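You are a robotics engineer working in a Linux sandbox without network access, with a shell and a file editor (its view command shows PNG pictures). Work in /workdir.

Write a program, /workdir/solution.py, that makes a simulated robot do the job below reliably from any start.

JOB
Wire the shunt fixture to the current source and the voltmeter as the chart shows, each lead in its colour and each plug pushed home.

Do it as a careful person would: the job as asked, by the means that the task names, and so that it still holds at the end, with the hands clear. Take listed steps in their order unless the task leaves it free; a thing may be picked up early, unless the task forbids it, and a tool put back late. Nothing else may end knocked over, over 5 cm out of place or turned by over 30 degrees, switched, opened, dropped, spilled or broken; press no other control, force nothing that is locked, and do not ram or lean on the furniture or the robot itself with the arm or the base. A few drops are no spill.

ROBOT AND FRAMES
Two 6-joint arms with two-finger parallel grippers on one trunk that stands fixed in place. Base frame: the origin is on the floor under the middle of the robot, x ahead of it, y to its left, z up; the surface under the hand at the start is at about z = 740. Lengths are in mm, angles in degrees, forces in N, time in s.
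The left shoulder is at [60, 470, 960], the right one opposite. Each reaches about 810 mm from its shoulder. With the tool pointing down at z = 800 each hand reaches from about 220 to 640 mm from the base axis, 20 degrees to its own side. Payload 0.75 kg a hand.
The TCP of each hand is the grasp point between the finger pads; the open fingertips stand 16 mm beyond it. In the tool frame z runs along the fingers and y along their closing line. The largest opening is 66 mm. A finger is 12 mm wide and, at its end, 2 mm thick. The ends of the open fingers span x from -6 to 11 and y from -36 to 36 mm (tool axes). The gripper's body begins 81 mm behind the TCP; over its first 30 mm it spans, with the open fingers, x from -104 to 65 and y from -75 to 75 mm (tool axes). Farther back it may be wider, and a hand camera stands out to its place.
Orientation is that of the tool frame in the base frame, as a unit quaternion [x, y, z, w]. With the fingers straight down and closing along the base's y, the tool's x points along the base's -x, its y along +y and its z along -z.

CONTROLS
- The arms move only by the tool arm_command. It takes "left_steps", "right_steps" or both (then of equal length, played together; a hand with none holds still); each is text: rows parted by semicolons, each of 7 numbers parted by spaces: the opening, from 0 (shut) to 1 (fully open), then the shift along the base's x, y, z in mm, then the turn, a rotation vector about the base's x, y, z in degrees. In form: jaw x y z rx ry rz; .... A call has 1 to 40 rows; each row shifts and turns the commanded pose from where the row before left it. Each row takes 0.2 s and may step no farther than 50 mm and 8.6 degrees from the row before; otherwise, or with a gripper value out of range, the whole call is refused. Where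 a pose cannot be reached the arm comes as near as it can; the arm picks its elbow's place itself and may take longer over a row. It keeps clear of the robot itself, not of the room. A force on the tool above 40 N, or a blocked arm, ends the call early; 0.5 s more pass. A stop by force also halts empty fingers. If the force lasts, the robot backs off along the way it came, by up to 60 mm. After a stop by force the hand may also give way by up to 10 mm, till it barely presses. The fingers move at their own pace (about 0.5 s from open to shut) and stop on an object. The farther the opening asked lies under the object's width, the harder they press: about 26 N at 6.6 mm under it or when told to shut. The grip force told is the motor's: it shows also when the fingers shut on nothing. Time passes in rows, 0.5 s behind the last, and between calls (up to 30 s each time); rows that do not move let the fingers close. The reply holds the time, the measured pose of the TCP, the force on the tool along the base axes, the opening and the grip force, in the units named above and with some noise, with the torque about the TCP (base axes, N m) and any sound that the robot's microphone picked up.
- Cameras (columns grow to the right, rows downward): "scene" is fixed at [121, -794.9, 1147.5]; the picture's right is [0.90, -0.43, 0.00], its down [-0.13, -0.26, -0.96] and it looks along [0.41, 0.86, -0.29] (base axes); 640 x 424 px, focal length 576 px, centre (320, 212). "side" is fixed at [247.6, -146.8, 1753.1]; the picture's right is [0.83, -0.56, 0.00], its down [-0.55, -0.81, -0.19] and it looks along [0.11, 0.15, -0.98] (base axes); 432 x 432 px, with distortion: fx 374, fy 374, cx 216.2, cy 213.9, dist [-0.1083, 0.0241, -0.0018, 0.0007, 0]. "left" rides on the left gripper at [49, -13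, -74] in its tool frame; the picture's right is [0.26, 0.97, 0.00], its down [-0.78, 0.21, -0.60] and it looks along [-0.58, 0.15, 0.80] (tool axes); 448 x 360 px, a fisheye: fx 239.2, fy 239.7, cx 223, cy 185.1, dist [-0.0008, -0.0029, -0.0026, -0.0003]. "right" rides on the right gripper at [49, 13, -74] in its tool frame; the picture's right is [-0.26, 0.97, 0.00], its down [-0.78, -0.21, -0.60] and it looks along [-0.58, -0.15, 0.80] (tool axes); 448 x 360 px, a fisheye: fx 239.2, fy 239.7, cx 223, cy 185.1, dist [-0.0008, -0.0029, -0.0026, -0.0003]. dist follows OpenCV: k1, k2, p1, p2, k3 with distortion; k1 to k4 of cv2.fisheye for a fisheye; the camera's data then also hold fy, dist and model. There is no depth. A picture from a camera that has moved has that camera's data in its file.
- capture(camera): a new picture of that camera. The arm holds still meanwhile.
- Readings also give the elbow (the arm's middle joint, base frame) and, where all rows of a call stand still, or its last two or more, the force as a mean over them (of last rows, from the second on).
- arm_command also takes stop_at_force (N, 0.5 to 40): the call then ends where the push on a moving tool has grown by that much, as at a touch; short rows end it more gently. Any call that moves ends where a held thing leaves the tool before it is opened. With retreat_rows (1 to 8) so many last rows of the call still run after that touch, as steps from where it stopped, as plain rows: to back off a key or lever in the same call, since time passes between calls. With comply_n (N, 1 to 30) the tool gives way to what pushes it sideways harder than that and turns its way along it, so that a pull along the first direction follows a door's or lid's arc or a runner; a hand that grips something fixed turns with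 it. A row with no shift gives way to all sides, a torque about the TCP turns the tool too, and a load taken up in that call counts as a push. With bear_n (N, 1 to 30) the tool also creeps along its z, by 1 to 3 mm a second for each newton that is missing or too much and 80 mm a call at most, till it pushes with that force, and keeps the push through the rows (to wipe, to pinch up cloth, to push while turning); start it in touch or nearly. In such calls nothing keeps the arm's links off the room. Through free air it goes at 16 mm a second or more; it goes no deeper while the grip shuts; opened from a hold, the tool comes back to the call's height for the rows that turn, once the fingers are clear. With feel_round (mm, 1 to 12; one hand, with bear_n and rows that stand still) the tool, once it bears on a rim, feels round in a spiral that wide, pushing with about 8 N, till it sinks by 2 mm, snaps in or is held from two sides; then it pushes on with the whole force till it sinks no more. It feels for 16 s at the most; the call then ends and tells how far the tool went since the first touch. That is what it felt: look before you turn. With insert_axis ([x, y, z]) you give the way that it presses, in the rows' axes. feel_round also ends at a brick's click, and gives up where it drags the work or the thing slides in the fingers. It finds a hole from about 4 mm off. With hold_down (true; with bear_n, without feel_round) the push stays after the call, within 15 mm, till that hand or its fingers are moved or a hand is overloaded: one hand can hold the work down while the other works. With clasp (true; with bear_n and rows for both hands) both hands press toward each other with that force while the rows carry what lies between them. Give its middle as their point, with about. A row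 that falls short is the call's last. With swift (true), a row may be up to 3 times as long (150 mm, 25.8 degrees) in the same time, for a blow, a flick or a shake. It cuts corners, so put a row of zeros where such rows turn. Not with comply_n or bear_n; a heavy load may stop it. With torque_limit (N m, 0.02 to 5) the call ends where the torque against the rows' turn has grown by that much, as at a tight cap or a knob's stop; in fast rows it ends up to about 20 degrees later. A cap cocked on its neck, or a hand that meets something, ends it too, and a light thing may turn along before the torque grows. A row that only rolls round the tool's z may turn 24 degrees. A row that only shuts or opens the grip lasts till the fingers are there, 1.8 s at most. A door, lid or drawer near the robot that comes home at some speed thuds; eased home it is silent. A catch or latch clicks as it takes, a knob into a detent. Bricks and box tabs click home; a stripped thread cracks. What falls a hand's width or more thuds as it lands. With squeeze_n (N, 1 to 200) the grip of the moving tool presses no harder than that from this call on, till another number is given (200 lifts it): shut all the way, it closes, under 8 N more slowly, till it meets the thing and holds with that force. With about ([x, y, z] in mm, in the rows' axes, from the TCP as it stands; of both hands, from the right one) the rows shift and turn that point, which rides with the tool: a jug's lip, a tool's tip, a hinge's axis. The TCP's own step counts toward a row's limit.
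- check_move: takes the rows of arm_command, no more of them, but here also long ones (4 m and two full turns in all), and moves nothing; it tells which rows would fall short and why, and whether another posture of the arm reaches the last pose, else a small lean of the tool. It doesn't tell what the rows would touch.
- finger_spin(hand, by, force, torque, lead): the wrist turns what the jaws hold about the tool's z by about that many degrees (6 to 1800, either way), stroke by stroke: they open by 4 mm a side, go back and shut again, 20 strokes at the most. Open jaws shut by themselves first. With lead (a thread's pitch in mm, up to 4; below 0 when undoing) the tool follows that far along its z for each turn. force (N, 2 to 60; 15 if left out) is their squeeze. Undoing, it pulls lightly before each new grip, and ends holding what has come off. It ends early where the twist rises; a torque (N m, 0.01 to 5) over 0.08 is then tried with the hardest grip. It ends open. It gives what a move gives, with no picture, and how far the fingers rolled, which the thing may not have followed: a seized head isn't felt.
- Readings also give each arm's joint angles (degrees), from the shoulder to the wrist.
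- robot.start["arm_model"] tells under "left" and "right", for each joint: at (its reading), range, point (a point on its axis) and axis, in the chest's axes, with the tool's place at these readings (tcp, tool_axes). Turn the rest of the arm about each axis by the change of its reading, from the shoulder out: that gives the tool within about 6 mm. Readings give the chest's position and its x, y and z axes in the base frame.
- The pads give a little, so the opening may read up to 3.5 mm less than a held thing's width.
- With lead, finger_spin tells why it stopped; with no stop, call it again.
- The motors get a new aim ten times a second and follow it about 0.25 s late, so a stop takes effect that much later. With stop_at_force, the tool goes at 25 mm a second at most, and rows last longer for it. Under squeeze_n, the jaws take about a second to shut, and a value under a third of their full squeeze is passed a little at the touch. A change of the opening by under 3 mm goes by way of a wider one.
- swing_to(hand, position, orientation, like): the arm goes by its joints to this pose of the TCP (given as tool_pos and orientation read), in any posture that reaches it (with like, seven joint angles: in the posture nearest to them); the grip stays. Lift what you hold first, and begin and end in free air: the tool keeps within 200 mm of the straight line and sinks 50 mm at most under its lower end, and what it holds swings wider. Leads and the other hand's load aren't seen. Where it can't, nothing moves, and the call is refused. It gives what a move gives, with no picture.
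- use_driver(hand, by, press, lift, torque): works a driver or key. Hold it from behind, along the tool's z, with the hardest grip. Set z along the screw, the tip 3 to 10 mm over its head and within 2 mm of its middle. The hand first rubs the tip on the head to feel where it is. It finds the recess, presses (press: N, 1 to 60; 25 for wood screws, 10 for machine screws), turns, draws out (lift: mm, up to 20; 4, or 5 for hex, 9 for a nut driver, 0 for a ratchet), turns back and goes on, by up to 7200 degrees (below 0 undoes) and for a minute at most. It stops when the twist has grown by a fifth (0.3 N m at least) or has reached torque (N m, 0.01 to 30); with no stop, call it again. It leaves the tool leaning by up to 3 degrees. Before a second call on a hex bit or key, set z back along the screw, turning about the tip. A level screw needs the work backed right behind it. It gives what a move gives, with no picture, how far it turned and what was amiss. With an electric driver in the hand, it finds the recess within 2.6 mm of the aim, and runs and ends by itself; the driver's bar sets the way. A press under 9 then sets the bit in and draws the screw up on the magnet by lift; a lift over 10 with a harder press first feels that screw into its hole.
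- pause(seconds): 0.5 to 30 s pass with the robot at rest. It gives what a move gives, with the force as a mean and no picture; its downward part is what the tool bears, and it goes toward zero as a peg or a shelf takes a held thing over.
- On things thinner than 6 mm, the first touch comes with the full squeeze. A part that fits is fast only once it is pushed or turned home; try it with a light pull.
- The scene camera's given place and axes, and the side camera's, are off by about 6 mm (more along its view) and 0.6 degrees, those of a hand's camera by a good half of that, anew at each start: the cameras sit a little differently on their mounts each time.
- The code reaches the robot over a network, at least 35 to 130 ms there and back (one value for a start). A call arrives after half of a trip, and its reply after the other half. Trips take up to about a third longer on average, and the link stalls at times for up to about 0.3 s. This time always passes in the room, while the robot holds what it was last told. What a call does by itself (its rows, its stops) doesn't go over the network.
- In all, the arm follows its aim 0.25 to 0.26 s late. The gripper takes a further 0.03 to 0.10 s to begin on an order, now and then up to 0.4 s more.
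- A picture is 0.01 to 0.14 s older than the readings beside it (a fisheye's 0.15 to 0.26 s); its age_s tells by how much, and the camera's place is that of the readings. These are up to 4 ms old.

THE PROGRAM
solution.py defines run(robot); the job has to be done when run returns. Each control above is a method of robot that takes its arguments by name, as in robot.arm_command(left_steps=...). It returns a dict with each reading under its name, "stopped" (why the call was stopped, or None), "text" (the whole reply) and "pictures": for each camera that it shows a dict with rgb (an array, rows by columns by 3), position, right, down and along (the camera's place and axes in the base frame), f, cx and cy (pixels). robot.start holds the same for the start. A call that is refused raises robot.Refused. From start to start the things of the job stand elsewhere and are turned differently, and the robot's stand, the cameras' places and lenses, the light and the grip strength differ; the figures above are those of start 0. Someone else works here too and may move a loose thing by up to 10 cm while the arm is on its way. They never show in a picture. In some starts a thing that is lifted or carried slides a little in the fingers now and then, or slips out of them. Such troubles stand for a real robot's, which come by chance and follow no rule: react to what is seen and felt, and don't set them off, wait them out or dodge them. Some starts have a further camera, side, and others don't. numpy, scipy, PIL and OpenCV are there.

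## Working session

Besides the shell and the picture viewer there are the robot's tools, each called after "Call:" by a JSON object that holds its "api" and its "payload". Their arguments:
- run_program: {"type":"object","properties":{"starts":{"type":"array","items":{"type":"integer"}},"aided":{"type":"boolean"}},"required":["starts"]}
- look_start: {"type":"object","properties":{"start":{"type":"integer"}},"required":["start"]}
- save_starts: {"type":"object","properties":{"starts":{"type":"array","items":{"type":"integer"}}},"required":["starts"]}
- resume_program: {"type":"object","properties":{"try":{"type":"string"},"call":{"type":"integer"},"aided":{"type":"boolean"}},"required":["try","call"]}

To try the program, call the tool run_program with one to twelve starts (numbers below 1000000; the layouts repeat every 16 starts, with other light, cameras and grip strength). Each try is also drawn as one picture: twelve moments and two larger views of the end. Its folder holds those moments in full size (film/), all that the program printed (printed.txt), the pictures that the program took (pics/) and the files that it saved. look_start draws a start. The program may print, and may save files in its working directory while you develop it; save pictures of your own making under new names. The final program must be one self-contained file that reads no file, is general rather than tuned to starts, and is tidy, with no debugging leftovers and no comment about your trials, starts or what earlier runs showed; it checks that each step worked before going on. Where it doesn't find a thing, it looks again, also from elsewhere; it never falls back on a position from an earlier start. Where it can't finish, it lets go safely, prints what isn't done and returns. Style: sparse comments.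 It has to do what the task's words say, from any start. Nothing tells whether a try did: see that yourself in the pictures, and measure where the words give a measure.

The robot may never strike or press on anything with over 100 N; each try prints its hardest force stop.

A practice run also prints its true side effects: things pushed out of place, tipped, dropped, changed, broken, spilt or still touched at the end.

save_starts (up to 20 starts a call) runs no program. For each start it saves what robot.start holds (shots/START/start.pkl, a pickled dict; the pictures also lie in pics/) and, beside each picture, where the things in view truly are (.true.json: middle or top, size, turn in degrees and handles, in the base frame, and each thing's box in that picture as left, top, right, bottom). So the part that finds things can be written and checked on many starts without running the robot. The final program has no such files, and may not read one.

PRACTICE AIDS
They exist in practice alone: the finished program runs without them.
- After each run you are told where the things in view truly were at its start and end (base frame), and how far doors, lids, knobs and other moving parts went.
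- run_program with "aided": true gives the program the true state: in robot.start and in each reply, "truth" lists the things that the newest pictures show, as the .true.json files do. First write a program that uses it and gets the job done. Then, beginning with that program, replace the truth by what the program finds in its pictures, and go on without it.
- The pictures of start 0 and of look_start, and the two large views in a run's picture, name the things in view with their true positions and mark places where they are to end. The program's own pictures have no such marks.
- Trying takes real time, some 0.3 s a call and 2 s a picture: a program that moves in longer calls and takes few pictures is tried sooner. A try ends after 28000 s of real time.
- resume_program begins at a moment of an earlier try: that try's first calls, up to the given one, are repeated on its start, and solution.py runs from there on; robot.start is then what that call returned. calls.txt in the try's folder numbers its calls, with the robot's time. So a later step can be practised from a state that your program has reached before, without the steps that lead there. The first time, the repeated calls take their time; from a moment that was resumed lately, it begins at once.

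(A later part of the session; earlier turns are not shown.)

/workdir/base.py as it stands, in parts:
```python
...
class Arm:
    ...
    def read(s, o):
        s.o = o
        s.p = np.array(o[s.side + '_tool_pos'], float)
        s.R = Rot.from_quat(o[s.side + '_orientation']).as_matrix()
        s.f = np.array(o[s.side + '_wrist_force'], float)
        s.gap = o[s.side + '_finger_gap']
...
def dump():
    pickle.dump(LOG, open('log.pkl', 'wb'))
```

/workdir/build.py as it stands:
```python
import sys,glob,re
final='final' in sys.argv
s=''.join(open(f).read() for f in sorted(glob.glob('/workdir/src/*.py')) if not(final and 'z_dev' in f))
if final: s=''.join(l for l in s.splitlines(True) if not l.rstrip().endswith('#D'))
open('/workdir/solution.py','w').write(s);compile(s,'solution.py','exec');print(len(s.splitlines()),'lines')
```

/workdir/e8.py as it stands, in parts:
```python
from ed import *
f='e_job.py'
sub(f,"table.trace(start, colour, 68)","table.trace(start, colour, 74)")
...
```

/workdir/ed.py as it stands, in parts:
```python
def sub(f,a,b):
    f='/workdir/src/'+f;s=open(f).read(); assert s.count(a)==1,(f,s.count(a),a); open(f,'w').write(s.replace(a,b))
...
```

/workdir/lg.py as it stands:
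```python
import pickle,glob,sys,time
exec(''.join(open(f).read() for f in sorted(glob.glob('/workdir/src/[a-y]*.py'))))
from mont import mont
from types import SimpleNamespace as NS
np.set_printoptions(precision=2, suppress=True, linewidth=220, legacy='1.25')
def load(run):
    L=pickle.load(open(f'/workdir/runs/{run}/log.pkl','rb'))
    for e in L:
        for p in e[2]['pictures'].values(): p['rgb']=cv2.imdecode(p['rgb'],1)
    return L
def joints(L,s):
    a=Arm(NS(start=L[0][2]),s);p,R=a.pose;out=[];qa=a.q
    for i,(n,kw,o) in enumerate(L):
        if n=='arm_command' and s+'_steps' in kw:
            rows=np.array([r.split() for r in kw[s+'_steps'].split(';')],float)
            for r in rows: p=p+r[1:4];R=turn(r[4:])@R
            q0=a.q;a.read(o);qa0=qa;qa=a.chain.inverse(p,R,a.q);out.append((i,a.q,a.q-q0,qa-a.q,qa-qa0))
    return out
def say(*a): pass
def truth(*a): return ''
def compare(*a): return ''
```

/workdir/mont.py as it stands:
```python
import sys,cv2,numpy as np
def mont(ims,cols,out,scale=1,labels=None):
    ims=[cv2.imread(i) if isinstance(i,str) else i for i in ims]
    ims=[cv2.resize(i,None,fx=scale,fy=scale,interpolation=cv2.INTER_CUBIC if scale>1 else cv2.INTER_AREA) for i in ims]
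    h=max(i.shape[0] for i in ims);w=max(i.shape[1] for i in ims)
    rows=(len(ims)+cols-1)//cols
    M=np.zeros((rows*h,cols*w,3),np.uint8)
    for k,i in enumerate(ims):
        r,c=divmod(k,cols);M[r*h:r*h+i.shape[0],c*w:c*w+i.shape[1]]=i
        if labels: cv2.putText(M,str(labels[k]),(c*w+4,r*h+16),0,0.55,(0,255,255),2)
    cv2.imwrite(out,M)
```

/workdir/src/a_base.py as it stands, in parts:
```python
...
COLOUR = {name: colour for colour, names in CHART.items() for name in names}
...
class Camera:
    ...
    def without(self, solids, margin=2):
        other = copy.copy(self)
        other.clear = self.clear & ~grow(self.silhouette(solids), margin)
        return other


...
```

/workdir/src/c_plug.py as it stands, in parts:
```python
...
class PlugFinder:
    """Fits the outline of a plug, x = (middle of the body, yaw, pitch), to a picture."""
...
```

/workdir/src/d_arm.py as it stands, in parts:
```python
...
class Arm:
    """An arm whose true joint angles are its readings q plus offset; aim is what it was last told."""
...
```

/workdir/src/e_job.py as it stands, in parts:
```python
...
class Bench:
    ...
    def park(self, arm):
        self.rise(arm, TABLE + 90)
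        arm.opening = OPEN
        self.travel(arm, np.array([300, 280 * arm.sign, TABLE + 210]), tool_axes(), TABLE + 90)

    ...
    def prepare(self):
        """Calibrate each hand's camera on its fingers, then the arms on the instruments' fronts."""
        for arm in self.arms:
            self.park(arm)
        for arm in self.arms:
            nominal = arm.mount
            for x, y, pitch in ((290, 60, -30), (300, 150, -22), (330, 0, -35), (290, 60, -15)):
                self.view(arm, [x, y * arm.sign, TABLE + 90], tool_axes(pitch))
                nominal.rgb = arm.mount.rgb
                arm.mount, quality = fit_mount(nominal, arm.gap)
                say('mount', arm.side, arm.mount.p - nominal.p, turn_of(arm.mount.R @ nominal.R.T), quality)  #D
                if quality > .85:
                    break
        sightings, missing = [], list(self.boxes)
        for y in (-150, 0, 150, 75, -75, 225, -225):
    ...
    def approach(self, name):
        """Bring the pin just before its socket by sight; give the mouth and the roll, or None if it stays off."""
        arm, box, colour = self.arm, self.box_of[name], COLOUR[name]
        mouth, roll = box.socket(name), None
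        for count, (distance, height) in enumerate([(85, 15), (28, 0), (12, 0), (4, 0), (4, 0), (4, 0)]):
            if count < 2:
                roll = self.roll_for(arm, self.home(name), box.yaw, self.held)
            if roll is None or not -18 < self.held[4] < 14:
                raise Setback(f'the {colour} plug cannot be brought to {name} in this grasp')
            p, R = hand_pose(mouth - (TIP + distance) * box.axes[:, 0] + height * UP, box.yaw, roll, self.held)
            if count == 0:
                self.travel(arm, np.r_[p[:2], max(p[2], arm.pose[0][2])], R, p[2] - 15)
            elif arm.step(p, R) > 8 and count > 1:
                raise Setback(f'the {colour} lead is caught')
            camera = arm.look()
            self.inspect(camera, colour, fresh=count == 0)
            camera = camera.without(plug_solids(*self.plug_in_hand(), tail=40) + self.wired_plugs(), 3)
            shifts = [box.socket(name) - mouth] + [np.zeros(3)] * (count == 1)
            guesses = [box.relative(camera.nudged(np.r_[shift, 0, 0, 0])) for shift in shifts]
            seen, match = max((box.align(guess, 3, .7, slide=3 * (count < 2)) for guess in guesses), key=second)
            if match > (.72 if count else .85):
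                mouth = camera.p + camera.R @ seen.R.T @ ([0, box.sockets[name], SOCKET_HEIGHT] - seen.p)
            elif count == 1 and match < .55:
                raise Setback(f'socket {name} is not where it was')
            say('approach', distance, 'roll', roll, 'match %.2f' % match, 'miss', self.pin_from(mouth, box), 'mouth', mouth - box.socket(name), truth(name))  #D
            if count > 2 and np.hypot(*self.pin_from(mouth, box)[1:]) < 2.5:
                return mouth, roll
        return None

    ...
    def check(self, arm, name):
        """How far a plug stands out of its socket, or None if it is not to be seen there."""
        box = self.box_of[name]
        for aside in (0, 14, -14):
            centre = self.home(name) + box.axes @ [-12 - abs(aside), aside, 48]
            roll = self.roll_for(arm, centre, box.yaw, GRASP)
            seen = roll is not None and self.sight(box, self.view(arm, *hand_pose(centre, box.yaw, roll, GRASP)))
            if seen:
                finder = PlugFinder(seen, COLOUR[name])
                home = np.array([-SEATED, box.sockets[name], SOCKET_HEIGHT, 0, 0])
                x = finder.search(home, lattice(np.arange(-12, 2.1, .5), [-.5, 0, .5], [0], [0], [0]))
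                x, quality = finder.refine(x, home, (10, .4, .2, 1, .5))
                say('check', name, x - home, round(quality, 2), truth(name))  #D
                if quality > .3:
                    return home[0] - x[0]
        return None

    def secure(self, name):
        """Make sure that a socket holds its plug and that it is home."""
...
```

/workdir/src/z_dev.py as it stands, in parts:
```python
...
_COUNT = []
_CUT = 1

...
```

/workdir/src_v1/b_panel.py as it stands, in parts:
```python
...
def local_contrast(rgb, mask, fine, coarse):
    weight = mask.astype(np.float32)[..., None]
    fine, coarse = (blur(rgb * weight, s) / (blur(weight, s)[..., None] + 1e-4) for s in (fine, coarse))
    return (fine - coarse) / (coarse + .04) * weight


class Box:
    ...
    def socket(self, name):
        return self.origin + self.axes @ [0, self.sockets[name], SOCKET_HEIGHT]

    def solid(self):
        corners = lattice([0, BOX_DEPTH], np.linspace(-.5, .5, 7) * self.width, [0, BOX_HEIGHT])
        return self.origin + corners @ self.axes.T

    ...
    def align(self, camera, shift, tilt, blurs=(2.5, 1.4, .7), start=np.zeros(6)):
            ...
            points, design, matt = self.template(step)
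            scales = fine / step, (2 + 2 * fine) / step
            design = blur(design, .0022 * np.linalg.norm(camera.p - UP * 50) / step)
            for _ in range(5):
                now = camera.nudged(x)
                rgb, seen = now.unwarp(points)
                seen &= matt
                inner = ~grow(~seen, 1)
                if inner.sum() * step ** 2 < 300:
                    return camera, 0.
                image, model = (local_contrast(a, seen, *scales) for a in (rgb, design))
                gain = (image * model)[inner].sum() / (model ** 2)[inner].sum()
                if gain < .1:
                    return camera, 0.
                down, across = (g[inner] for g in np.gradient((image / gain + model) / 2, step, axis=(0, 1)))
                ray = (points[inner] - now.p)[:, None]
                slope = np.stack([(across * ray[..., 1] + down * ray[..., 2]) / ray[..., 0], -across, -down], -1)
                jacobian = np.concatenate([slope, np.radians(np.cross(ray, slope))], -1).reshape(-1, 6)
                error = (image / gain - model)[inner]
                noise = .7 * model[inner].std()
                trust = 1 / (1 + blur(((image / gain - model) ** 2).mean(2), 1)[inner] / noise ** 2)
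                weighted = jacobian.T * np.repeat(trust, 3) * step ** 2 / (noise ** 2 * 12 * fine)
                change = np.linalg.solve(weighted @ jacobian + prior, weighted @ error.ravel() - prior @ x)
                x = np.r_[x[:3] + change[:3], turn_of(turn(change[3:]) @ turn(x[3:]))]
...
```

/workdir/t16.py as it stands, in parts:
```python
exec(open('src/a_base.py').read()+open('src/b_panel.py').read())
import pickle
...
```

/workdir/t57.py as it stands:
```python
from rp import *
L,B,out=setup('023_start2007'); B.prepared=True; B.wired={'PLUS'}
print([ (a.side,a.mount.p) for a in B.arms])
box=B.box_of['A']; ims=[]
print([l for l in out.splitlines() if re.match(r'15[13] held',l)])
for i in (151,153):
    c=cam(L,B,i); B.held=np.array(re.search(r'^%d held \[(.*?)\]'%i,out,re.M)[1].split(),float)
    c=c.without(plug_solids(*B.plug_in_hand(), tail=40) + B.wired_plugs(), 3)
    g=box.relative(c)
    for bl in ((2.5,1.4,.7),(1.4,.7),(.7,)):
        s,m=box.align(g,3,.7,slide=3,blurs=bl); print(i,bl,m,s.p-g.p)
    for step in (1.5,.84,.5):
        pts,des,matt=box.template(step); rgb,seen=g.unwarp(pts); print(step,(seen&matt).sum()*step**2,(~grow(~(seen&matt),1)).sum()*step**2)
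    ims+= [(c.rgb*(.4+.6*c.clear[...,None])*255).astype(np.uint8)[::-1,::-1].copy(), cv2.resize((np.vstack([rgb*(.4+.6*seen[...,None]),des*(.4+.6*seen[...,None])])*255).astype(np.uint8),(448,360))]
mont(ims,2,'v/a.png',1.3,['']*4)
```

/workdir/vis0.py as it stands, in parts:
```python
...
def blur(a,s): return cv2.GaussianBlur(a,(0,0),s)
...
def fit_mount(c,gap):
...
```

```bash
cd /workdir && cat > /tmp/e.py <<'E'
from ed import *
sub('b_panel.py','''                if inner.sum() * step ** 2 < 300:
                    return camera, 0.
                image, model = (local_contrast(a, seen, *scales) for a in (rgb, design))
                gain = (image * model)[inner].sum() / (model ** 2)[inner].sum()
                if gain < .1:
                    return camera, 0.
''','''                image, model = (local_contrast(a, seen, *scales) for a in (rgb, design))
                gain = (image * model)[inner].sum() / ((model ** 2)[inner].sum() + 1e-9)
                if inner.sum() * step ** 2 < 300 or gain < .1:
                    x, match = np.zeros(6), 0.
                    break
''')
sub('e_job.py','''        mouth, roll = box.socket(name), None
''','''        mouth, roll, doubted = box.socket(name), None, self.attempts[name] < 2
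''')
sub('e_job.py','''SOCKET_HEIGHT] - seen.p)
            elif count == 1 and match < .55:
''','''SOCKET_HEIGHT] - seen.p)
                doubted = False
            elif count == 1 and match < .55 and doubted:
''')
sub('e_job.py','''                finder = PlugFinder(seen, COLOUR[name])
''','''                alike = [(box.solid() - box.origin) @ box.axes] * (box.meter and COLOUR[name] == 'black')
                finder = PlugFinder(seen.without(alike, 1), COLOUR[name])
''')
sub('e_job.py','''        """How far a plug stands out of its socket, or None if it is not to be seen there."""
''','''        """How far a plug stands out of its socket, or None if it is not to be seen there.

        A black plug does not show against a dark front, so only its outline against the table counts.
        """
''')
sub('e_job.py','''        for arm in self.arms:
            with contextlib.suppress(Setback):
                self.park(arm)
        return [name for name in COLOUR if name not in (self.checked if len(self.wired) == len(COLOUR) else self.wired)]
''','''        done = set(self.checked)
        for name in sorted(self.wired - done):
            with contextlib.suppress(Setback):
                self.secure(name)
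                done.add(name)
        for arm in self.arms:
            with contextlib.suppress(Setback):
                self.park(arm)
        return [name for name in COLOUR if name not in done]
''')
sub('z_dev.py','_CUT = 1','_CUT = 7')
E
PYTHONPATH=. python3 /tmp/e.py && python3 build.py && python3 t57.py | head -8; cat src/c_plug.py
```

```text
1705 lines
[('left', array([ 45.23, -14.16, -69.65])), ('right', array([ 46.56,  17.62, -66.8 ]))]
['151 held [  4.34  -0.08 -12.33   0.37   0.2 ] 0.87', '151 held fresh [  4.48  -0.12 -12.46   0.46   0.53] 0.86', '153 held [  4.3   -0.13 -12.36   0.31   0.53] 0.88']
151 (2.5, 1.4, 0.7) 0.89735997 [0.4  1.66 0.49]
151 (1.4, 0.7) 0.89742494 [0.4  1.64 0.49]
151 (0.7,) 0.89749277 [0.4  1.65 0.49]
1.5 2655.0 2236.5
0.84 2681.2799999999997 2435.0255999999995
0.5 2661.0 2507.75
TINT = {'red': (1, -.5, -.5), 'blue': (-.5, -.5, 1), 'yellow': (.5, .5, -1), 'black': (-1, -.5, -.3)}
# Ways for a plug to rest, as height and pitch: flat on the table, or propped up on cables.
RESTS = ((0, 0), (4, -17), (9, -30), (8, 5), (18, 20), (18, -8))
PROFILE = ((-45, -44, -NECK - .1, -NECK, -BODY - .1, -BODY, BODY, BODY + .1, TIP - 2, TIP - 1),
           (-1, CABLE_RADIUS, CABLE_RADIUS, *NECK_RADII[::-1], RADIUS, RADIUS, PIN_RADIUS, PIN_RADIUS, -1))


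def plug_solids(centre, axis, tail=0.):
    """Body and neck of a plug, with its pin and so much cable."""
    across = unit(np.cross(axis, [.01, .02, 1]))
    ring = heading(np.arange(0, 360, 30.)) @ np.array([across, np.cross(axis, across), axis])
    parts = ((-BODY, BODY, RADIUS), (-NECK, -BODY, NECK_RADII[0]), (-NECK - tail, TIP, CABLE_RADIUS))
    return [np.vstack([centre + s * axis + radius * ring for s in (a, b)]) for a, b, radius in parts]


def plug_pose(x):
    return x[..., :3], heading(x[..., 3], x[..., 4])


class PlugFinder:
    """Fits the outline of a plug, x = (middle of the body, yaw, pitch), to a picture."""

    def __init__(self, camera, colour, hidden=False):
        self.camera = camera
        self.tint = blur((np.sqrt(camera.rgb) if colour == 'black' else camera.rgb) @ np.float32(TINT[colour]), .7)
        self.grey = blur(camera.rgb.mean(2), .7)
        self.clear = np.where(hidden, 0, camera.clear).astype(np.float32)

    def outline(self, x):
        """The visible outline, as rows of: along, radius, angle, outward along, outward across, on the pin."""
        centre, axis = plug_pose(x)
        eye = self.camera.p - centre
        along = eye @ axis
        distance = np.linalg.norm(eye - along * axis)
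        sides = ([(s, RADIUS, 0) for s in np.linspace(1 - BODY, BODY - 1, 11)]
                 + [(s, np.interp(-s, (BODY, NECK), NECK_RADII), 0) for s in np.linspace(1 - NECK, -BODY - 2, 5)]
                 + [(-NECK - s, CABLE_RADIUS, 0) for s in (2, 3.5, 5)]
                 + [(TIP - s, PIN_RADIUS, 1) for s in np.linspace(2.5, 11, 5)])
        rows = [(s, r, k * np.arccos(min(r / distance, 1)), 0, 1, pin) for s, r, pin in sides for k in (-1, 1)]
        for s, r, pin, angles in ((BODY, RADIUS, 0, np.linspace(-1.2, 1.2, 9)), (TIP - .5, .9, 1, (-.7, 0, .7)),
                                  (-BODY, RADIUS, 0, (-1.35, -1.2, -1.05, -.9, .9, 1.05, 1.2, 1.35)),
                                  (-NECK, NECK_RADII[1], 0, (-1.15, 1.15))):
            rows += [(s, r, a + np.pi * ((along - s) * s > 0), np.sign(s) * np.cos(a), abs(np.sin(a)) / 2, pin)
                     for a in angles]
        rows = np.array(rows)
        points = self.surface(x, rows)[0]
        sight = points[:, None] - centre + unit(self.camera.p - points)[:, None] * np.arange(.5, 40, .5)[:, None]
        s = sight @ axis
        radius = np.interp(s, *PROFILE)
        return rows[(np.linalg.norm(sight - s[..., None] * axis, axis=-1) > radius - .1).all(1)]

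    def surface(self, x, rows):
        """Points, tangents and outward directions of the outline rows."""
        centre, axis = plug_pose(x)
        eye = self.camera.p - centre
        facing = unit(eye - (eye * axis).sum(-1, keepdims=True) * axis)
        centre, axis, facing, across = (v[..., None, :] for v in (centre, axis, facing, np.cross(axis, facing)))
        s, r, angle, out_along, out_across = (rows[:, i, None] for i in range(5))
        cos, sin = np.cos(angle), np.sin(angle)
        return (centre + s * axis + r * (cos * facing + sin * across),
                np.where(out_along == 0, axis, cos * across - sin * facing),
                out_along * axis + out_across * sin * across)

    def pixels(self, x, rows):
        points, tangents, outward = self.surface(x, rows)
        uv = self.camera.project(points)
        normal = unit(self.camera.project(points + .1 * tangents) - uv)[..., ::-1] * [1, -1]
        return uv, normal * np.sign(((self.camera.project(points + .1 * outward) - uv) * normal).sum(-1, keepdims=True))

    def edge(self, uv, normal, on_pin, half):
        inner, outer = uv - half * normal, uv + half * normal
        step = np.where(on_pin > 0, np.abs(sample(self.grey, inner) - sample(self.grey, outer)),
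                        sample(self.tint, inner) - sample(self.tint, outer))
        return step * (sample(self.clear, uv) > .99)

    def search(self, x, changes):
        rows = self.outline(x)
        normal = self.pixels(x, rows)[1]
        uv = self.camera.project(self.surface(x + changes, rows)[0])
        return x + changes[np.tanh(self.edge(uv, normal, rows[:, 5], 1.5) / .15).mean(1).argmax()]

    def lying(self, x, height, pitch):
        ray = self.camera.p - x[:3]
        x = x + np.r_[height * ray / ray[2], 0, pitch]
        changes = lattice(np.arange(-9, 9.1, 1.5), np.arange(-3, 3.1), [0], np.arange(-8, 8.1, 4), [0])
        changes[:, :3] = changes[:, :3] @ turn([0, 0, -x[3]])
        x, quality = self.refine(self.search(x, changes), x, (8, 8, 5, 15, 12) if height else (8, 8, 1, 15, 3))
        x[3] = (x[3] + 180) % 360 - 180
        return x, quality * (.9 if height else 1)

    def refine(self, x, expected, spread):
        """The fitted pose, and the share of its visible outline that lies on an edge."""
        prior = np.diag(np.array(spread, float) ** -2)
        for reach in (3, 2, 1.5):
            rows = self.outline(x)
            uv, normal = self.pixels(x, rows)
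            steps, every = np.arange(-reach, reach + .01, .1), np.arange(len(rows))
            edge = self.edge(uv[:, None] + steps[:, None] * normal[:, None], normal[:, None], rows[:, 5:], .8)
            near = (edge * np.exp(-.5 * (steps / reach) ** 2)).argmax(1)
            peak = np.where(np.abs(np.arange(len(steps)) - near[:, None]) <= 4, edge, -1).argmax(1)
            strength = np.clip(edge[every, peak] / .06, 0, 1) * (peak > 0) * (peak < len(steps) - 1)
            found = uv + steps[peak][:, None] * normal
            for _ in range(3):
                trials = x + np.vstack([np.zeros(5), .01 * np.eye(5)])
                misfit = ((self.camera.project(self.surface(trials, rows)[0]) - found) * normal).sum(-1)
                slope, misfit = (misfit[1:] - misfit[0]) / .01, misfit[0]
                weighted = slope * (strength * (1 - .4 * rows[:, 5])) ** 2 / (.36 + misfit ** 2)
                x = x - np.linalg.solve(weighted @ slope.T + prior, weighted @ misfit + prior @ (x - expected))
        visible = sample(self.clear, found) > .99
        good = strength * (np.abs(misfit) < 1) * visible
        part = np.where(rows[:, 3] != 0, 0, np.where(rows[:, 1] == RADIUS, 1, 2))
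        worst = min(good[part == k].sum() / max((visible & (part == k)).sum(), 6) for k in range(3))
        return x, (worst + good.sum() / max(visible.sum(), .6 * len(rows))) / 2


class TableMap:
    """What a picture shows on the table, seen from above with 1 mm to a cell."""

    def __init__(self, camera, middle, half):
        self.camera = camera
        self.corner = np.r_[np.subtract(middle[:2], half), TABLE + RADIUS]
        shape = 2 * half[0] + 1, 2 * half[1] + 1
        self.points = self.corner + lattice(range(shape[0]), range(shape[1]), [0]).reshape(*shape, 3)
        rgb, self.seen = camera.unwarp(self.points)
        self.seen &= np.linalg.norm(self.points - camera.p, axis=-1) < 400
        grey = rgb.mean(2)
        plain = self.seen & (np.ptp(rgb, axis=2) < .25 * grey)
        plain &= grey > .6 * (np.percentile(grey[plain], 70) if plain.any() else 0)
        weight = cv2.resize(plain.astype(np.float32), None, fx=.25, fy=.25, interpolation=cv2.INTER_AREA)[..., None]
        small = cv2.resize(rgb * plain[..., None], None, fx=.25, fy=.25, interpolation=cv2.INTER_AREA)
        table = ((blur(small, 5) + .001 * small.sum((0, 1)) / (weight.sum() + 1e-6))
                 / (blur(weight, 5)[..., None] + .001))
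        ratio = rgb / (cv2.resize(table, shape[::-1]) + .01)
        red, green, blue = (ratio / (ratio.max(2, keepdims=True) + .05)).transpose(2, 0, 1)
        tints = {'red': red - np.maximum(green, blue) - .18, 'blue': np.minimum(blue - red, 1.5 * (blue - green)) - .26,
                 'yellow': np.minimum(green - blue, 1.5 * (green - .62 * red)) - .15, 'black': .68 - ratio[..., 0]}
        self.paint = {colour: np.clip(tint / .16, 0, 1) * self.seen for colour, tint in tints.items()}
        coloured = self.paint['red'] + self.paint['blue'] + self.paint['yellow']
        self.paint['black'] *= np.clip((.95 - ratio.max(2)) / .2, 0, 1) * np.clip(1 - 1.5 * coloured, 0, 1)
        self.taken = np.max(list(self.paint.values()), axis=0)

    def joined(self, others):
        """A copy in which what this view misses is filled in from the others."""
        whole = copy.copy(self)
        for other in others:
            whole.paint = {colour: np.where(whole.seen, whole.paint[colour], other.paint[colour]) for colour in CHART}
            whole.taken, whole.seen = np.where(whole.seen, whole.taken, other.taken), whole.seen | other.seen
        return whole

    def covering(self, colour):
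        """The cells that show a lead of another colour."""
        others = np.max([paint for other, paint in self.paint.items() if other != colour], axis=0) - self.paint[colour]
        return grow(~grow(others < .6, 1), 1)

    def plugs(self, colour, hints=()):
        """Plugs of a colour on the table, as (x, quality), the surest first; near a hint they may be propped up."""
        covering, cells = self.covering(colour), lattice(*[np.arange(-42., 43, 2)] * 2).reshape(43, 43, 2)
        paint, maybe = (cv2.resize(image.astype(np.float32), None, fx=.5, fy=.5, interpolation=cv2.INTER_AREA)
                        for image in (self.paint[colour], covering))
        maybe = np.maximum(paint, np.minimum(.6 * maybe, 3 * blur(paint, 2)))
        yaws, scores = np.arange(-180, 180, 7.5), []
        for yaw in yaws:
            s, r = cells @ heading(yaw)[:2], np.abs(cells @ heading(yaw + 90)[:2])
            inside = ((np.abs(s) < 14) & (r < 4.6), .8), ((s > -34) & (s < -16) & (r < 2), .2)
            outside = (((np.abs(s) < 16) & (r > 9) & (r < 13), -.5), ((s > 21) & (s < 30) & (r < 6), -.25),
                       ((s > -38) & (s < -24) & (r > 5) & (r < 9), -.25))
            scores.append(sum(cv2.filter2D(image, -1, np.float32(sum(w * part / part.sum() for part, w in parts)))
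                              for image, parts in ((maybe, inside), (paint, outside))))
        best, score, guesses = np.argmax(scores, axis=0), np.max(scores, axis=0), [self.shown(x) for x in hints]
        while score.max() > .45 and len(guesses) < 7:
            cell = np.unravel_index(score.argmax(), score.shape)
            guesses.append(np.r_[self.corner + [2 * cell[0] + .5, 2 * cell[1] + .5, 0], yaws[best[cell]], 0])
            s, r = self.around(guesses[-1])[:, :2 * len(score):2, :2 * score.shape[1]:2]
            score[(np.abs(s) < 22) & (np.abs(r) < 6)] = 0
        hidden = np.zeros_like(self.camera.clear)
        u, v = self.camera.project(self.points[covering]).round().astype(int).T
        hidden[v, u] = True
        finder, found = PlugFinder(self.camera, colour, grow(hidden, 1)), []
        for x in guesses:
            rests = RESTS if any(np.linalg.norm(x[:2] - hint[:2]) < 45 for hint in hints) else RESTS[:1]
            fits = [max((finder.lying(x + [0, 0, 0, flip, 0], *rest) for rest in rests), key=second)
                    for flip in (0, 180)]
            x, quality = max(((x, quality * self.likeness(x, colour, covering)) for x, quality in fits), key=second)
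            if quality > .35:
                found.append((x, quality))
        return distinct(found)

    def shown(self, x):
        """The pose that a raised plug seems to have on the table."""
        centre, axis = plug_pose(x)
        rays = np.array([centre, centre + axis]) - self.camera.p
        centre, ahead = self.camera.p + rays * (self.corner[2] - self.camera.p[2]) / rays[:, 2:]
        return np.r_[centre, bearing(ahead - centre), 0]

    def around(self, x):
        """Each cell's place along and across a plug, in the plane that the plug lies in."""
        axes = turn(UP * x[3]) @ turn([0, -x[4], 0])
        eye, rays = (self.camera.p - x[:3]) @ axes, (self.points - self.camera.p) @ axes
        return (eye - rays * eye[2] / np.minimum(rays[..., 2:], -1)).transpose(2, 0, 1)[:2]

    def likeness(self, x, colour, covering):
        s, r = self.around(x)
        body, ahead = (np.abs(s) < 14) & (np.abs(r) < 5), (s > 21) & (s < 34) & (np.abs(r) < 6)
        if not body.any() or not ahead.any():
            return 0.
        paint = self.paint[colour]
        return (paint[body].sum() / (1 - .7 * covering[body]).sum()
                * (1 - .6 * np.where(self.seen, paint, .4)[ahead].mean()))

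    def painted(self, places, colour):
        return sample(self.paint[colour], places[:, 1::-1] - self.corner[1::-1])

    def trace(self, x, colour, steps=20, doubt=3):
        """Poses along a plug's neck and cable, 5 mm apart, each heading toward the plug; x may be off by doubt."""
        paint = blur(np.maximum(self.paint[colour], .4 * (self.covering(colour) | ~self.seen)).astype(np.float32), 1)
        x, starts = self.shown(x), lattice(np.arange(-doubt, doubt + 1), np.arange(-5 - doubt, 6 + doubt, 8))
        paths = np.array([[np.r_[x[:3] - 21 * heading(x[3]) + aside * heading(x[3] + 90), x[3] + bend, 0]]
                          for aside, bend in starts])
        score, bends = sample(paint, (paths[:, 0, :3] - self.corner)[:, 1::-1]), np.arange(-12, 13, 4.)
        for _ in range(steps):
            paths, bend = np.repeat(paths, len(bends), 0), np.tile(bends, len(paths))
            step = paths[:, -1] + np.outer(bend, [0, 0, 0, 1, 0])
            step[:, :3] -= 5 * heading(step[:, 3])
            gain = sample(paint, (step[:, :3] - self.corner)[:, 1::-1]) - (bend / 25) ** 2
            score = np.repeat(score, len(bends)) + gain
            order = np.argsort(-score)
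            unlike = np.unique((step[order] / [1, 1, 1, 4, 1]).round(), axis=0, return_index=True)[1]
            keep = order[np.sort(unlike)[:800]]
            paths, score = np.concatenate([paths, step[:, None]], 1)[keep], score[keep]
        paths[..., 3] = (paths[..., 3] + 180) % 360 - 180
        return paths[0]

    def crossed(self, x, colour, radius, start, end):
        """How much of another cable runs across this stretch of a plug or cable: about 1 for each."""
        s, r = self.around(x)
        band = (s > start) & (s < end)
        beside = min(self.taken[band & (np.abs(side * r - radius - 4) < 2)].sum() for side in (1, -1)) / 20
        return max(beside, self.covering(colour)[band & (np.abs(r) < radius + 1)].sum() / (10 * radius + 10))

    def clearance(self, x, colour, radius):
        """How crowded a grasp is, and how far to the left and right the fingertips come down most freely."""
        s, r = self.around(x)
        cost, sides = self.crossed(x, colour, radius, -7, 9), []
        for side in (1, -1):
            band = (np.abs(s - 1) < 8) & (side * r > radius + 1.5)
            crowd, gap = min((self.taken[band & (side * r < radius + gap + 4.5)].sum() / 150 + .025 * (5.5 - gap), gap)
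                             for gap in (1.5, 2.8, 4.2, 5.5))
            cost += crowd
            sides.append(radius + gap)
        return cost, *sides

    def landing(self, x, colour):
        """How far to the left of a plug the shut fingers get in beside a cable that lies on it; None if none does."""
        s, r = self.around(x)
        across = r[self.covering(colour) & (np.abs(s) < 13) & (np.abs(r) < 10)]
        return min((0, -5, 5), key=lambda aside: (np.abs(across - aside) < 4).sum()) if len(across) > 15 else None


def distinct(plugs):
    kept = []
    for x, quality in sorted(plugs, key=second, reverse=True):
        offsets = [(x[:3] - other[:3]) @ turn([0, 0, other[3]]) for other, _ in kept]
        if not any(abs(along) < 25 and abs(across) < 8 for along, across, _ in offsets):
            kept.append((x, quality))
    return kept


def overlaid(camera, colour, x):
    """Along how many millimetres a cable of another colour lies on top of a held plug."""
    along, angle = np.meshgrid(np.arange(-15, 15.), np.radians(np.arange(-75, 76, 7.5)), indexing='ij')
    top = np.stack([along, RADIUS * np.sin(angle), RADIUS * np.cos(angle)], -1)
    uv = camera.project(x[:3] + top @ (turn(UP * x[3]) @ turn([0, -x[4], 0])).T)
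    red, green, blue = rgb = np.array([sample(plane, uv) for plane in blur(camera.rgb, .8).transpose(2, 0, 1)])
    bright = rgb.max(0) + .04
    rim = grow(~(camera.silhouette(plug_solids(*plug_pose(x))[:1]) & camera.clear), 2)
    shows = {'red': red - np.maximum(green, blue) > .35 * bright,
             'blue': np.minimum(blue - red, 1.5 * (blue - green)) > .48 * bright,
             'yellow': np.minimum(green - blue, 1.5 * (green - .62 * red)) > .25 * bright,
             'black': (np.ptp(rgb, axis=0) < .38 * bright) & (bright < .36) & (sample(rim * 1., uv) == 0)}
    return max((cells.sum(1) > 1).sum() for other, cells in shows.items() if other != colour)
```

Call:
{"api": "save_starts", "payload": {"starts": [3018,3019,3020,3021,3022,3023,3026,3028,3030,3031,3034,3036,3038,3042,3044,3046,3047,3050,3052,3054]}}

```text
shots/3018: start.pkl, pics/000_scene.true.json, pics/000_right.true.json, pics/000_left.true.json, pics/000_side.true.json
shots/3019: start.pkl, pics/000_scene.true.json, pics/000_right.true.json, pics/000_left.true.json, pics/000_side.true.json
shots/3020: start.pkl, pics/000_scene.true.json, pics/000_right.true.json, pics/000_left.true.json, pics/000_side.true.json
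shots/3021: start.pkl, pics/000_scene.true.json, pics/000_right.true.json, pics/000_left.true.json, pics/000_side.true.json
shots/3022: start.pkl, pics/000_scene.true.json, pics/000_right.true.json, pics/000_left.true.json, pics/000_side.true.json
shots/3023: start.pkl, pics/000_scene.true.json, pics/000_right.true.json, pics/000_left.true.json, pics/000_side.true.json
shots/3026: start.pkl, pics/000_scene.true.json, pics/000_right.true.json, pics/000_left.true.json, pics/000_side.true.json
shots/3028: start.pkl, pics/000_scene.true.json, pics/000_right.true.json, pics/000_left.true.json, pics/000_side.true.json
shots/3030: start.pkl, pics/000_scene.true.json, pics/000_right.true.json, pics/000_left.true.json, pics/000_side.true.json
shots/3031: start.pkl, pics/000_scene.true.json, pics/000_right.true.json, pics/000_left.true.json, pics/000_side.true.json
shots/3034: start.pkl, pics/000_scene.true.json, pics/000_right.true.json, pics/000_left.true.json, pics/000_side.true.json
shots/3036: start.pkl, pics/000_scene.true.json, pics/000_right.true.json, pics/000_left.true.json, pics/000_side.true.json
shots/3038: start.pkl, pics/000_scene.true.json, pics/000_right.true.json, pics/000_left.true.json, pics/000_side.true.json
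shots/3042: start.pkl, pics/000_scene.true.json, pics/000_right.true.json, pics/000_left.true.json, pics/000_side.true.json
shots/3044: start.pkl, pics/000_scene.true.json, pics/000_right.true.json, pics/000_left.true.json, pics/000_side.true.json
shots/3046: start.pkl, pics/000_scene.true.json, pics/000_right.true.json, pics/000_left.true.json, pics/000_side.true.json
shots/3047: start.pkl, pics/000_scene.true.json, pics/000_right.true.json, pics/000_left.true.json, pics/000_side.true.json
shots/3050: start.pkl, pics/000_scene.true.json, pics/000_right.true.json, pics/000_left.true.json, pics/000_side.true.json
shots/3052: start.pkl, pics/000_scene.true.json, pics/000_right.true.json, pics/000_left.true.json, pics/000_side.true.json
shots/3054: start.pkl, pics/000_scene.true.json, pics/000_right.true.json, pics/000_left.true.json, pics/000_side.true.json
```

```bash
cd /workdir && cat > t62.py <<'E'
from lg import *
import os
rows=pickle.load(open('starts.pkl','rb')) if os.path.exists('starts.pkl') else {}
for f in sorted(glob.glob('shots/*/start.pkl')):
    n=int(f.split('/')[1])
    if (n,'left') in rows: continue
    s=pickle.load(open(f,'rb'))
    for side in('left','right'):
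        a=Arm(NS(start=s),side); m,q=fit_mount(a.mount,a.gap)
        rgb=a.mount.rgb; g=rgb.mean(2); c=a.mount.clear
        plain=c&(np.ptp(rgb,axis=2)<.3*g)&(g>np.percentile(g[c],50))
        col=np.median(rgb[plain],axis=0)
        noise=np.median(np.abs(g-blur(g,1.5))[plain])*255
        gr=lambda im: np.percentile(np.hypot(*np.gradient(im))[c],99.5)
        rows[(n,side)]=np.r_[m.p*[1,-a.sign,1],q,a.mount.focal[0],col.mean(),col[0]/col[1],col[2]/col[1],noise,gr(g)/gr(blur(g,1.5))]
pickle.dump(rows,open('starts.pkl','wb'))
A=np.array(list(rows.values()));K=list(rows)
print(len(A));print(A.mean(0));print(A.std(0))
for j,nm in enumerate('x y z q f bright r/g b/g noise sharp'.split()):
    o=np.argsort(A[:,j]); f=lambda i:'%d%s %.2f'%(K[i][0],K[i][1][0],A[i,j])
    print(nm,'LOW',*map(f,o[:5]),'| HIGH',*map(f,o[::-1][:5]))
E
python3 t62.py
```

```text
112
[ 48.23  12.92 -73.87   0.93 239.2    0.78   0.97   0.98   0.93   2.03]
[2.77 2.16 3.59 0.05 0.   0.08 0.04 0.04 0.12 0.3 ]
x LOW 3030l 39.83 3036r 41.63 5l 41.73 3008r 42.83 6r 42.98 | HIGH 3018l 54.66 3042l 54.25 3000l 53.34 3r 53.02 4r 52.56
y LOW 3036r 8.70 2004r 8.79 1l 8.94 14r 9.11 3017r 9.21 | HIGH 3042r 19.41 2007r 17.65 3026r 17.10 3052r 16.57 3026l 16.54
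z LOW 9l -82.54 3026l -81.75 3023l -81.57 4r -81.39 3016l -80.56 | HIGH 6r -63.16 3028l -65.64 3036l -65.96 3030l -66.55 2007r -66.76
q LOW 6l 0.69 1l 0.70 3028l 0.84 3003r 0.86 3050l 0.87 | HIGH 3052r 1.00 3031r 1.00 3046r 0.99 3015r 0.99 3036r 0.99
f LOW 0l 239.20 0r 239.20 1l 239.20 1r 239.20 10l 239.20 | HIGH 9r 239.20 9l 239.20 8r 239.20 8l 239.20 7r 239.20
bright LOW 3000l 0.55 3050r 0.56 3016r 0.62 3023r 0.63 2004r 0.64 | HIGH 3044l 1.00 3013l 0.97 3010r 0.96 3011l 0.95 0l 0.92
r/g LOW 3003r 0.85 2r 0.87 3050r 0.89 3054l 0.89 3000l 0.89 | HIGH 3021l 1.12 2007r 1.05 3007r 1.05 7l 1.03 5l 1.03
b/g LOW 3003r 0.85 2007r 0.88 3044r 0.90 3009r 0.90 3008r 0.92 | HIGH 3000l 1.07 12l 1.05 1l 1.05 3004l 1.05 3050l 1.04
noise LOW 3044l 0.49 3010r 0.66 3050r 0.70 3023r 0.74 3008r 0.75 | HIGH 3l 1.41 3026l 1.23 8l 1.15 3007l 1.14 3003l 1.13
sharp LOW 3008r 1.45 3021r 1.47 3015r 1.53 3021l 1.55 3009l 1.55 | HIGH 8l 2.63 3005r 2.62 3018r 2.58 11l 2.57 3036l 2.56
```

```bash
cd /workdir && cat > t63.py <<'E'
import glob,re,collections,numpy as np
np.set_printoptions(precision=2,suppress=True,linewidth=200)
COL={'PLUS':'red','A':'red','MINUS':'black','D':'black','VOLTS':'yellow','B':'yellow','COM':'blue','C':'blue'}
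S=collections.defaultdict(list)
for f in sorted(glob.glob('runs/0??_start*/out.txt')):
    run=f.split('/')[1]
    if int(run[:3])<16: continue
    name=None;L=open(f).read().splitlines();best=0
    for k,l in enumerate(L):
        if m:=re.match(r'(\d+) ===== (\w+)',l): name=m[2]
        if m:=re.match(r'(\d+) held fresh \[.*\] (\S+)',l):
            S['fresh '+COL[name]].append((max(float(m[2]),float(L[k-1].split()[-1])),run,m[1]))
        if m:=re.match(r'(\d+) find ([A-Z ]+) (\S+) (\S+)',l): S['find '+m[2]].append((float(m[4]),run,m[1]))
        if m:=re.match(r'(\d+) sighting ([A-Z ]+) (\S+)',l): S['sighting '+m[2]].append((float(m[3]),run,m[1]))
        if m:=re.match(r'(\d+) sight ([A-Z ]+) (\S+) (\S+)',l): S['sight '+m[2]].append((float(m[4]),run,m[1]))
        if m:=re.match(r'(\d+) mount .* (\S+)$',l): S['mount'].append((float(m[2]),run,m[1]))
        if m:=re.match(r'(\d+) hover \[.*?\] (\S+) (\[.*\])',l):
            v=eval(m[3]); S['hover '+COL[name]].append((max([x[-1] for x in v],default=0),run,m[1]))
        if m:=re.match(r'(\d+) check (\w+) \[.*?\] (\S+)',l): S['check '+m[2]].append((float(m[3]),run,m[1]))
for k in sorted(S):
    v=sorted(S[k]); print(k,len(v),np.percentile([x[0] for x in v],[2,10,50]),*['%.2f@%s:%s'%(x[0],x[1].replace('_start','/'),x[2]) for x in v[:4]])
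E
python3 t63.py
```

```text
check A 98 [0.78 0.8  0.83] 0.76@017/37:258 0.77@018/52:571 0.78@020/68:175 0.79@016/20:734
check B 95 [0.8  0.81 0.83] 0.79@018/42:510 0.79@020/35:488 0.80@016/21:496 0.80@016/3:614
check C 98 [0.07 0.78 0.81] 0.07@016/20:663 0.07@016/20:665 0.07@016/20:667 0.77@020/35:345
check COM 100 [0.8  0.81 0.85] 0.79@016/9:244 0.79@018/52:341 0.80@017/37:91 0.80@017/54:90
check D 97 [0.72 0.75 0.79] 0.67@016/0:613 0.71@016/38:461 0.72@016/21:491 0.73@017/29:472
check MINUS 96 [0.33 0.36 0.4 ] 0.29@018/30:639 0.32@018/53:285 0.33@017/8:472 0.33@020/47:488
check PLUS 97 [0.78 0.79 0.83] 0.63@020/33:535 0.76@020/33:117 0.78@016/20:739 0.78@017/3:499
check VOLTS 102 [0.18 0.81 0.84] 0.14@016/23:707 0.16@016/23:701 0.17@016/23:703 0.76@016/20:721
find BENCH VOLTMETER 70 [0.   0.18 0.89] 0.00@016/20:26 0.00@017/36:26 0.00@018/30:28 0.00@018/52:28
find CURRENT SOURCE 52 [0.24 0.87 0.9 ] 0.22@020/68:13 0.24@018/52:14 0.25@016/20:12 0.86@017/0:17
find SHUNT FIXTURE 49 [0.88 0.91 0.94] 0.87@020/40:14 0.88@020/35:12 0.90@017/27:12 0.90@018/42:13
fresh black 304 [0.33 0.42 0.73] 0.27@017/17:429 0.28@016/8:475 0.30@018/30:609 0.31@016/3:579
fresh blue 200 [0.57 0.72 0.81] 0.50@020/44:377 0.54@018/28:316 0.54@018/28:319 0.57@016/20:493
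fresh red 217 [0.59 0.69 0.79] 0.21@016/0:331 0.50@016/8:219 0.58@017/37:242 0.59@016/26:135
fresh yellow 194 [0.73 0.77 0.83] 0.59@018/57:391 0.66@016/23:666 0.71@018/28:475 0.72@018/71:249
hover black 166 [0.77 0.81 0.88] 0.75@016/8:396 0.75@018/52:457 0.76@018/52:455 0.77@016/3:553
hover blue 142 [0.   0.43 0.87] 0.00@016/20:449 0.00@016/23:383 0.00@016/23:385 0.00@016/23:387
hover red 125 [0.77 0.83 0.96] 0.74@017/41:324 0.74@020/43:203 0.75@018/53:297 0.79@017/27:50
hover yellow 100 [0.6  0.91 0.97] 0.44@016/23:603 0.59@020/43:436 0.60@016/23:540 0.63@016/23:571
mount 98 [0.91 0.96 0.99] 0.88@020/45:4 0.88@017/29:4 0.91@018/28:4 0.92@020/32:5
sight BENCH VOLTMETER 648 [0.87 0.89 0.91] 0.86@020/35:42 0.86@020/40:146 0.86@020/40:190 0.86@020/40:237
sight CURRENT SOURCE 639 [0.86 0.89 0.9 ] 0.85@016/20:135 0.85@016/20:189 0.85@016/20:240 0.85@016/20:287
sight SHUNT FIXTURE 834 [0.87 0.89 0.93] 0.83@016/0:524 0.84@018/42:443 0.84@020/40:480 0.85@020/35:432
sighting BENCH VOLTMETER 98 [0.92 0.93 0.94] 0.91@020/40:34 0.92@020/40:31 0.92@020/35:34 0.92@020/35:31
sighting CURRENT SOURCE 98 [0.91 0.92 0.93] 0.87@018/42:19 0.90@016/20:35 0.91@017/0:21 0.91@016/0:21
sighting SHUNT FIXTURE 196 [0.95 0.96 0.97] 0.94@020/35:39 0.94@020/40:39 0.95@016/20:40 0.95@017/27:38
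```

```bash
cd /workdir && cat > t64.py <<'E'
import glob,re,collections,numpy as np
np.set_printoptions(precision=2,suppress=True,linewidth=200)
S=collections.defaultdict(list)
for f in sorted(glob.glob('runs/0??_start*/out.txt')):
    run=f.split('/')[1]
    if int(run[:3])<16: continue
    name=None;L=open(f).read().splitlines();q={}
    for k,l in enumerate(L):
        if m:=re.match(r'(\d+) ===== (\w+)',l): name=m[2]
        if m:=re.match(r'(\d+) held (fresh )?\[.*\] (\S+)',l): q[m[1]]=max(q.get(m[1],0),float(m[3]))
        if name in('MINUS','D'):
            if m:=re.match(r'(\d+) approach (\d+)',l): S[name+' '+m[2]].append((q[m[1]],run,m[1]))
            if m:=re.match(r'(\d+) cover',l): S[name+' lift'].append((q[m[1]],run,m[1]))
        if m:=re.match(r'(\d+) grip \[.*\] (\S+)',l):
            if 7<float(m[2]): S['gap'].append((float(m[2]),run,m[1]))
for k in sorted(S):
    v=sorted(S[k]); print(k,len(v),np.percentile([x[0] for x in v],[2,10,50,98,100]),*['%.2f@%s:%s'%(x[0],x[1].replace('_start','/'),x[2]) for x in v[:4]])
E
python3 t64.py; python3 - <<'E'
from lg import *
ims=[];lab=[]
for n,s in((3044,'left'),(3013,'left'),(3000,'left'),(3050,'right'),(3003,'right'),(3021,'left'),(3030,'left'),(3042,'right'),(3028,'left')):
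    p=pickle.load(open(f'shots/{n}/start.pkl','rb'))['pictures'][s]['rgb']; ims.append(np.ascontiguousarray(p));lab.append(f'{n}{s}')
mont(ims,3,'v/a.png',1,lab)
E
cat mont.py
```

```text
D 12 50 [0.59 0.62 0.74 0.8  0.85] 0.59@017/17:517 0.59@017/17:533 0.59@017/3:407 0.60@016/3:492
D 28 50 [0.54 0.59 0.7  0.83 0.86] 0.53@017/8:414 0.54@017/3:405 0.56@020/40:407 0.57@018/34:315
D 4 51 [0.47 0.59 0.76 0.86 0.86] 0.40@017/17:535 0.47@020/87:455 0.49@017/17:521 0.52@017/17:519
D 85 50 [0.38 0.56 0.71 0.83 0.84] 0.36@017/3:403 0.38@016/3:488 0.43@017/17:513 0.50@020/33:439
D lift 95 [0.52 0.68 0.77 0.88 0.88] 0.41@018/52:437 0.50@016/20:539 0.52@020/32:162 0.58@020/68:446
MINUS 12 51 [0.33 0.34 0.44 0.7  0.74] 0.32@018/52:534 0.33@017/36:515 0.33@020/43:361 0.34@016/38:348
MINUS 28 51 [0.52 0.57 0.64 0.75 0.78] 0.52@018/52:532 0.52@020/47:457 0.54@016/38:346 0.54@017/55:514
MINUS 4 53 [0.3  0.32 0.41 0.73 0.76] 0.28@016/8:475 0.30@018/30:609 0.31@016/3:579 0.32@017/27:450
MINUS 85 51 [0.6  0.61 0.72 0.79 0.83] 0.55@017/8:455 0.60@016/3:571 0.60@016/3:587 0.60@018/52:530
MINUS lift 48 [0.71 0.76 0.81 0.9  0.9 ] 0.41@017/8:452 0.73@016/3:566 0.74@016/23:269 0.74@017/0:244
gap 471 [10.64 10.8  11.   11.4  11.7 ] 10.40@020/87:249 10.60@016/21:279 10.60@016/23:264 10.60@016/25:353
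import sys,cv2,numpy as np
def mont(ims,cols,out,scale=1,labels=None):
    ims=[cv2.imread(i) if isinstance(i,str) else i for i in ims]
    ims=[cv2.resize(i,None,fx=scale,fy=scale,interpolation=cv2.INTER_CUBIC if scale>1 else cv2.INTER_AREA) for i in ims]
    h=max(i.shape[0] for i in ims);w=max(i.shape[1] for i in ims)
    rows=(len(ims)+cols-1)//cols
    M=np.zeros((rows*h,cols*w,3),np.uint8)
    for k,i in enumerate(ims):
        r,c=divmod(k,cols);M[r*h:r*h+i.shape[0],c*w:c*w+i.shape[1]]=i
        if labels: cv2.putText(M,str(labels[k]),(c*w+4,r*h+16),0,0.55,(0,255,255),2)
    cv2.imwrite(out,M)
```

```bash
cd /workdir && python3 - <<'E'
from rp import *
ims=[];lab=[]
for n,s in((3044,'left'),(3000,'left'),(3003,'right'),(3030,'left')):
    p=pickle.load(open(f'shots/{n}/start.pkl','rb'))['pictures'][s]['rgb']; ims.append(np.ascontiguousarray(p[::-1,::-1,::-1]));lab.append(f'{n}{s}')
for run,i in(('017_start3',403),('017_start17',513),('018_start52',437),('017_start8',452)):
    L=load(run);p=list(L[i][2]['pictures'].values())[0]['rgb'][::-1,::-1,::-1];ims.append(cv2.resize(np.ascontiguousarray(p[110:290,112:336]),None,fx=2,fy=2,interpolation=cv2.INTER_CUBIC));lab.append(run)
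    print([l for l in open(f'runs/{run}/out.txt') if l.startswith(f'{i} held')])
mont(ims,4,'v/a.png',1,lab)
E
```

```text
['403 held [  3.35  -0.   -11.36  -0.    -7.27] 0.0\n', '403 held fresh [  4.9   -0.81 -10.81  -1.04   2.26] 0.36\n']
['513 held [  3.81  -0.   -10.75  -0.    -8.53] 0.0\n', '513 held fresh [ 4.34 -0.76 -9.75 -1.35 -0.68] 0.43\n']
['437 held [  4.43  -0.   -10.88   0.87   0.04] 0.41\n', '437 held fresh [  4.45  -0.02 -10.92   0.82   0.05] 0.41\n']
['452 held [  4.     0.   -11.02   0.     0.22] 0.0\n', '452 held fresh [ 10.43  -0.27 -10.69  -0.52   0.44] 0.41\n']
```

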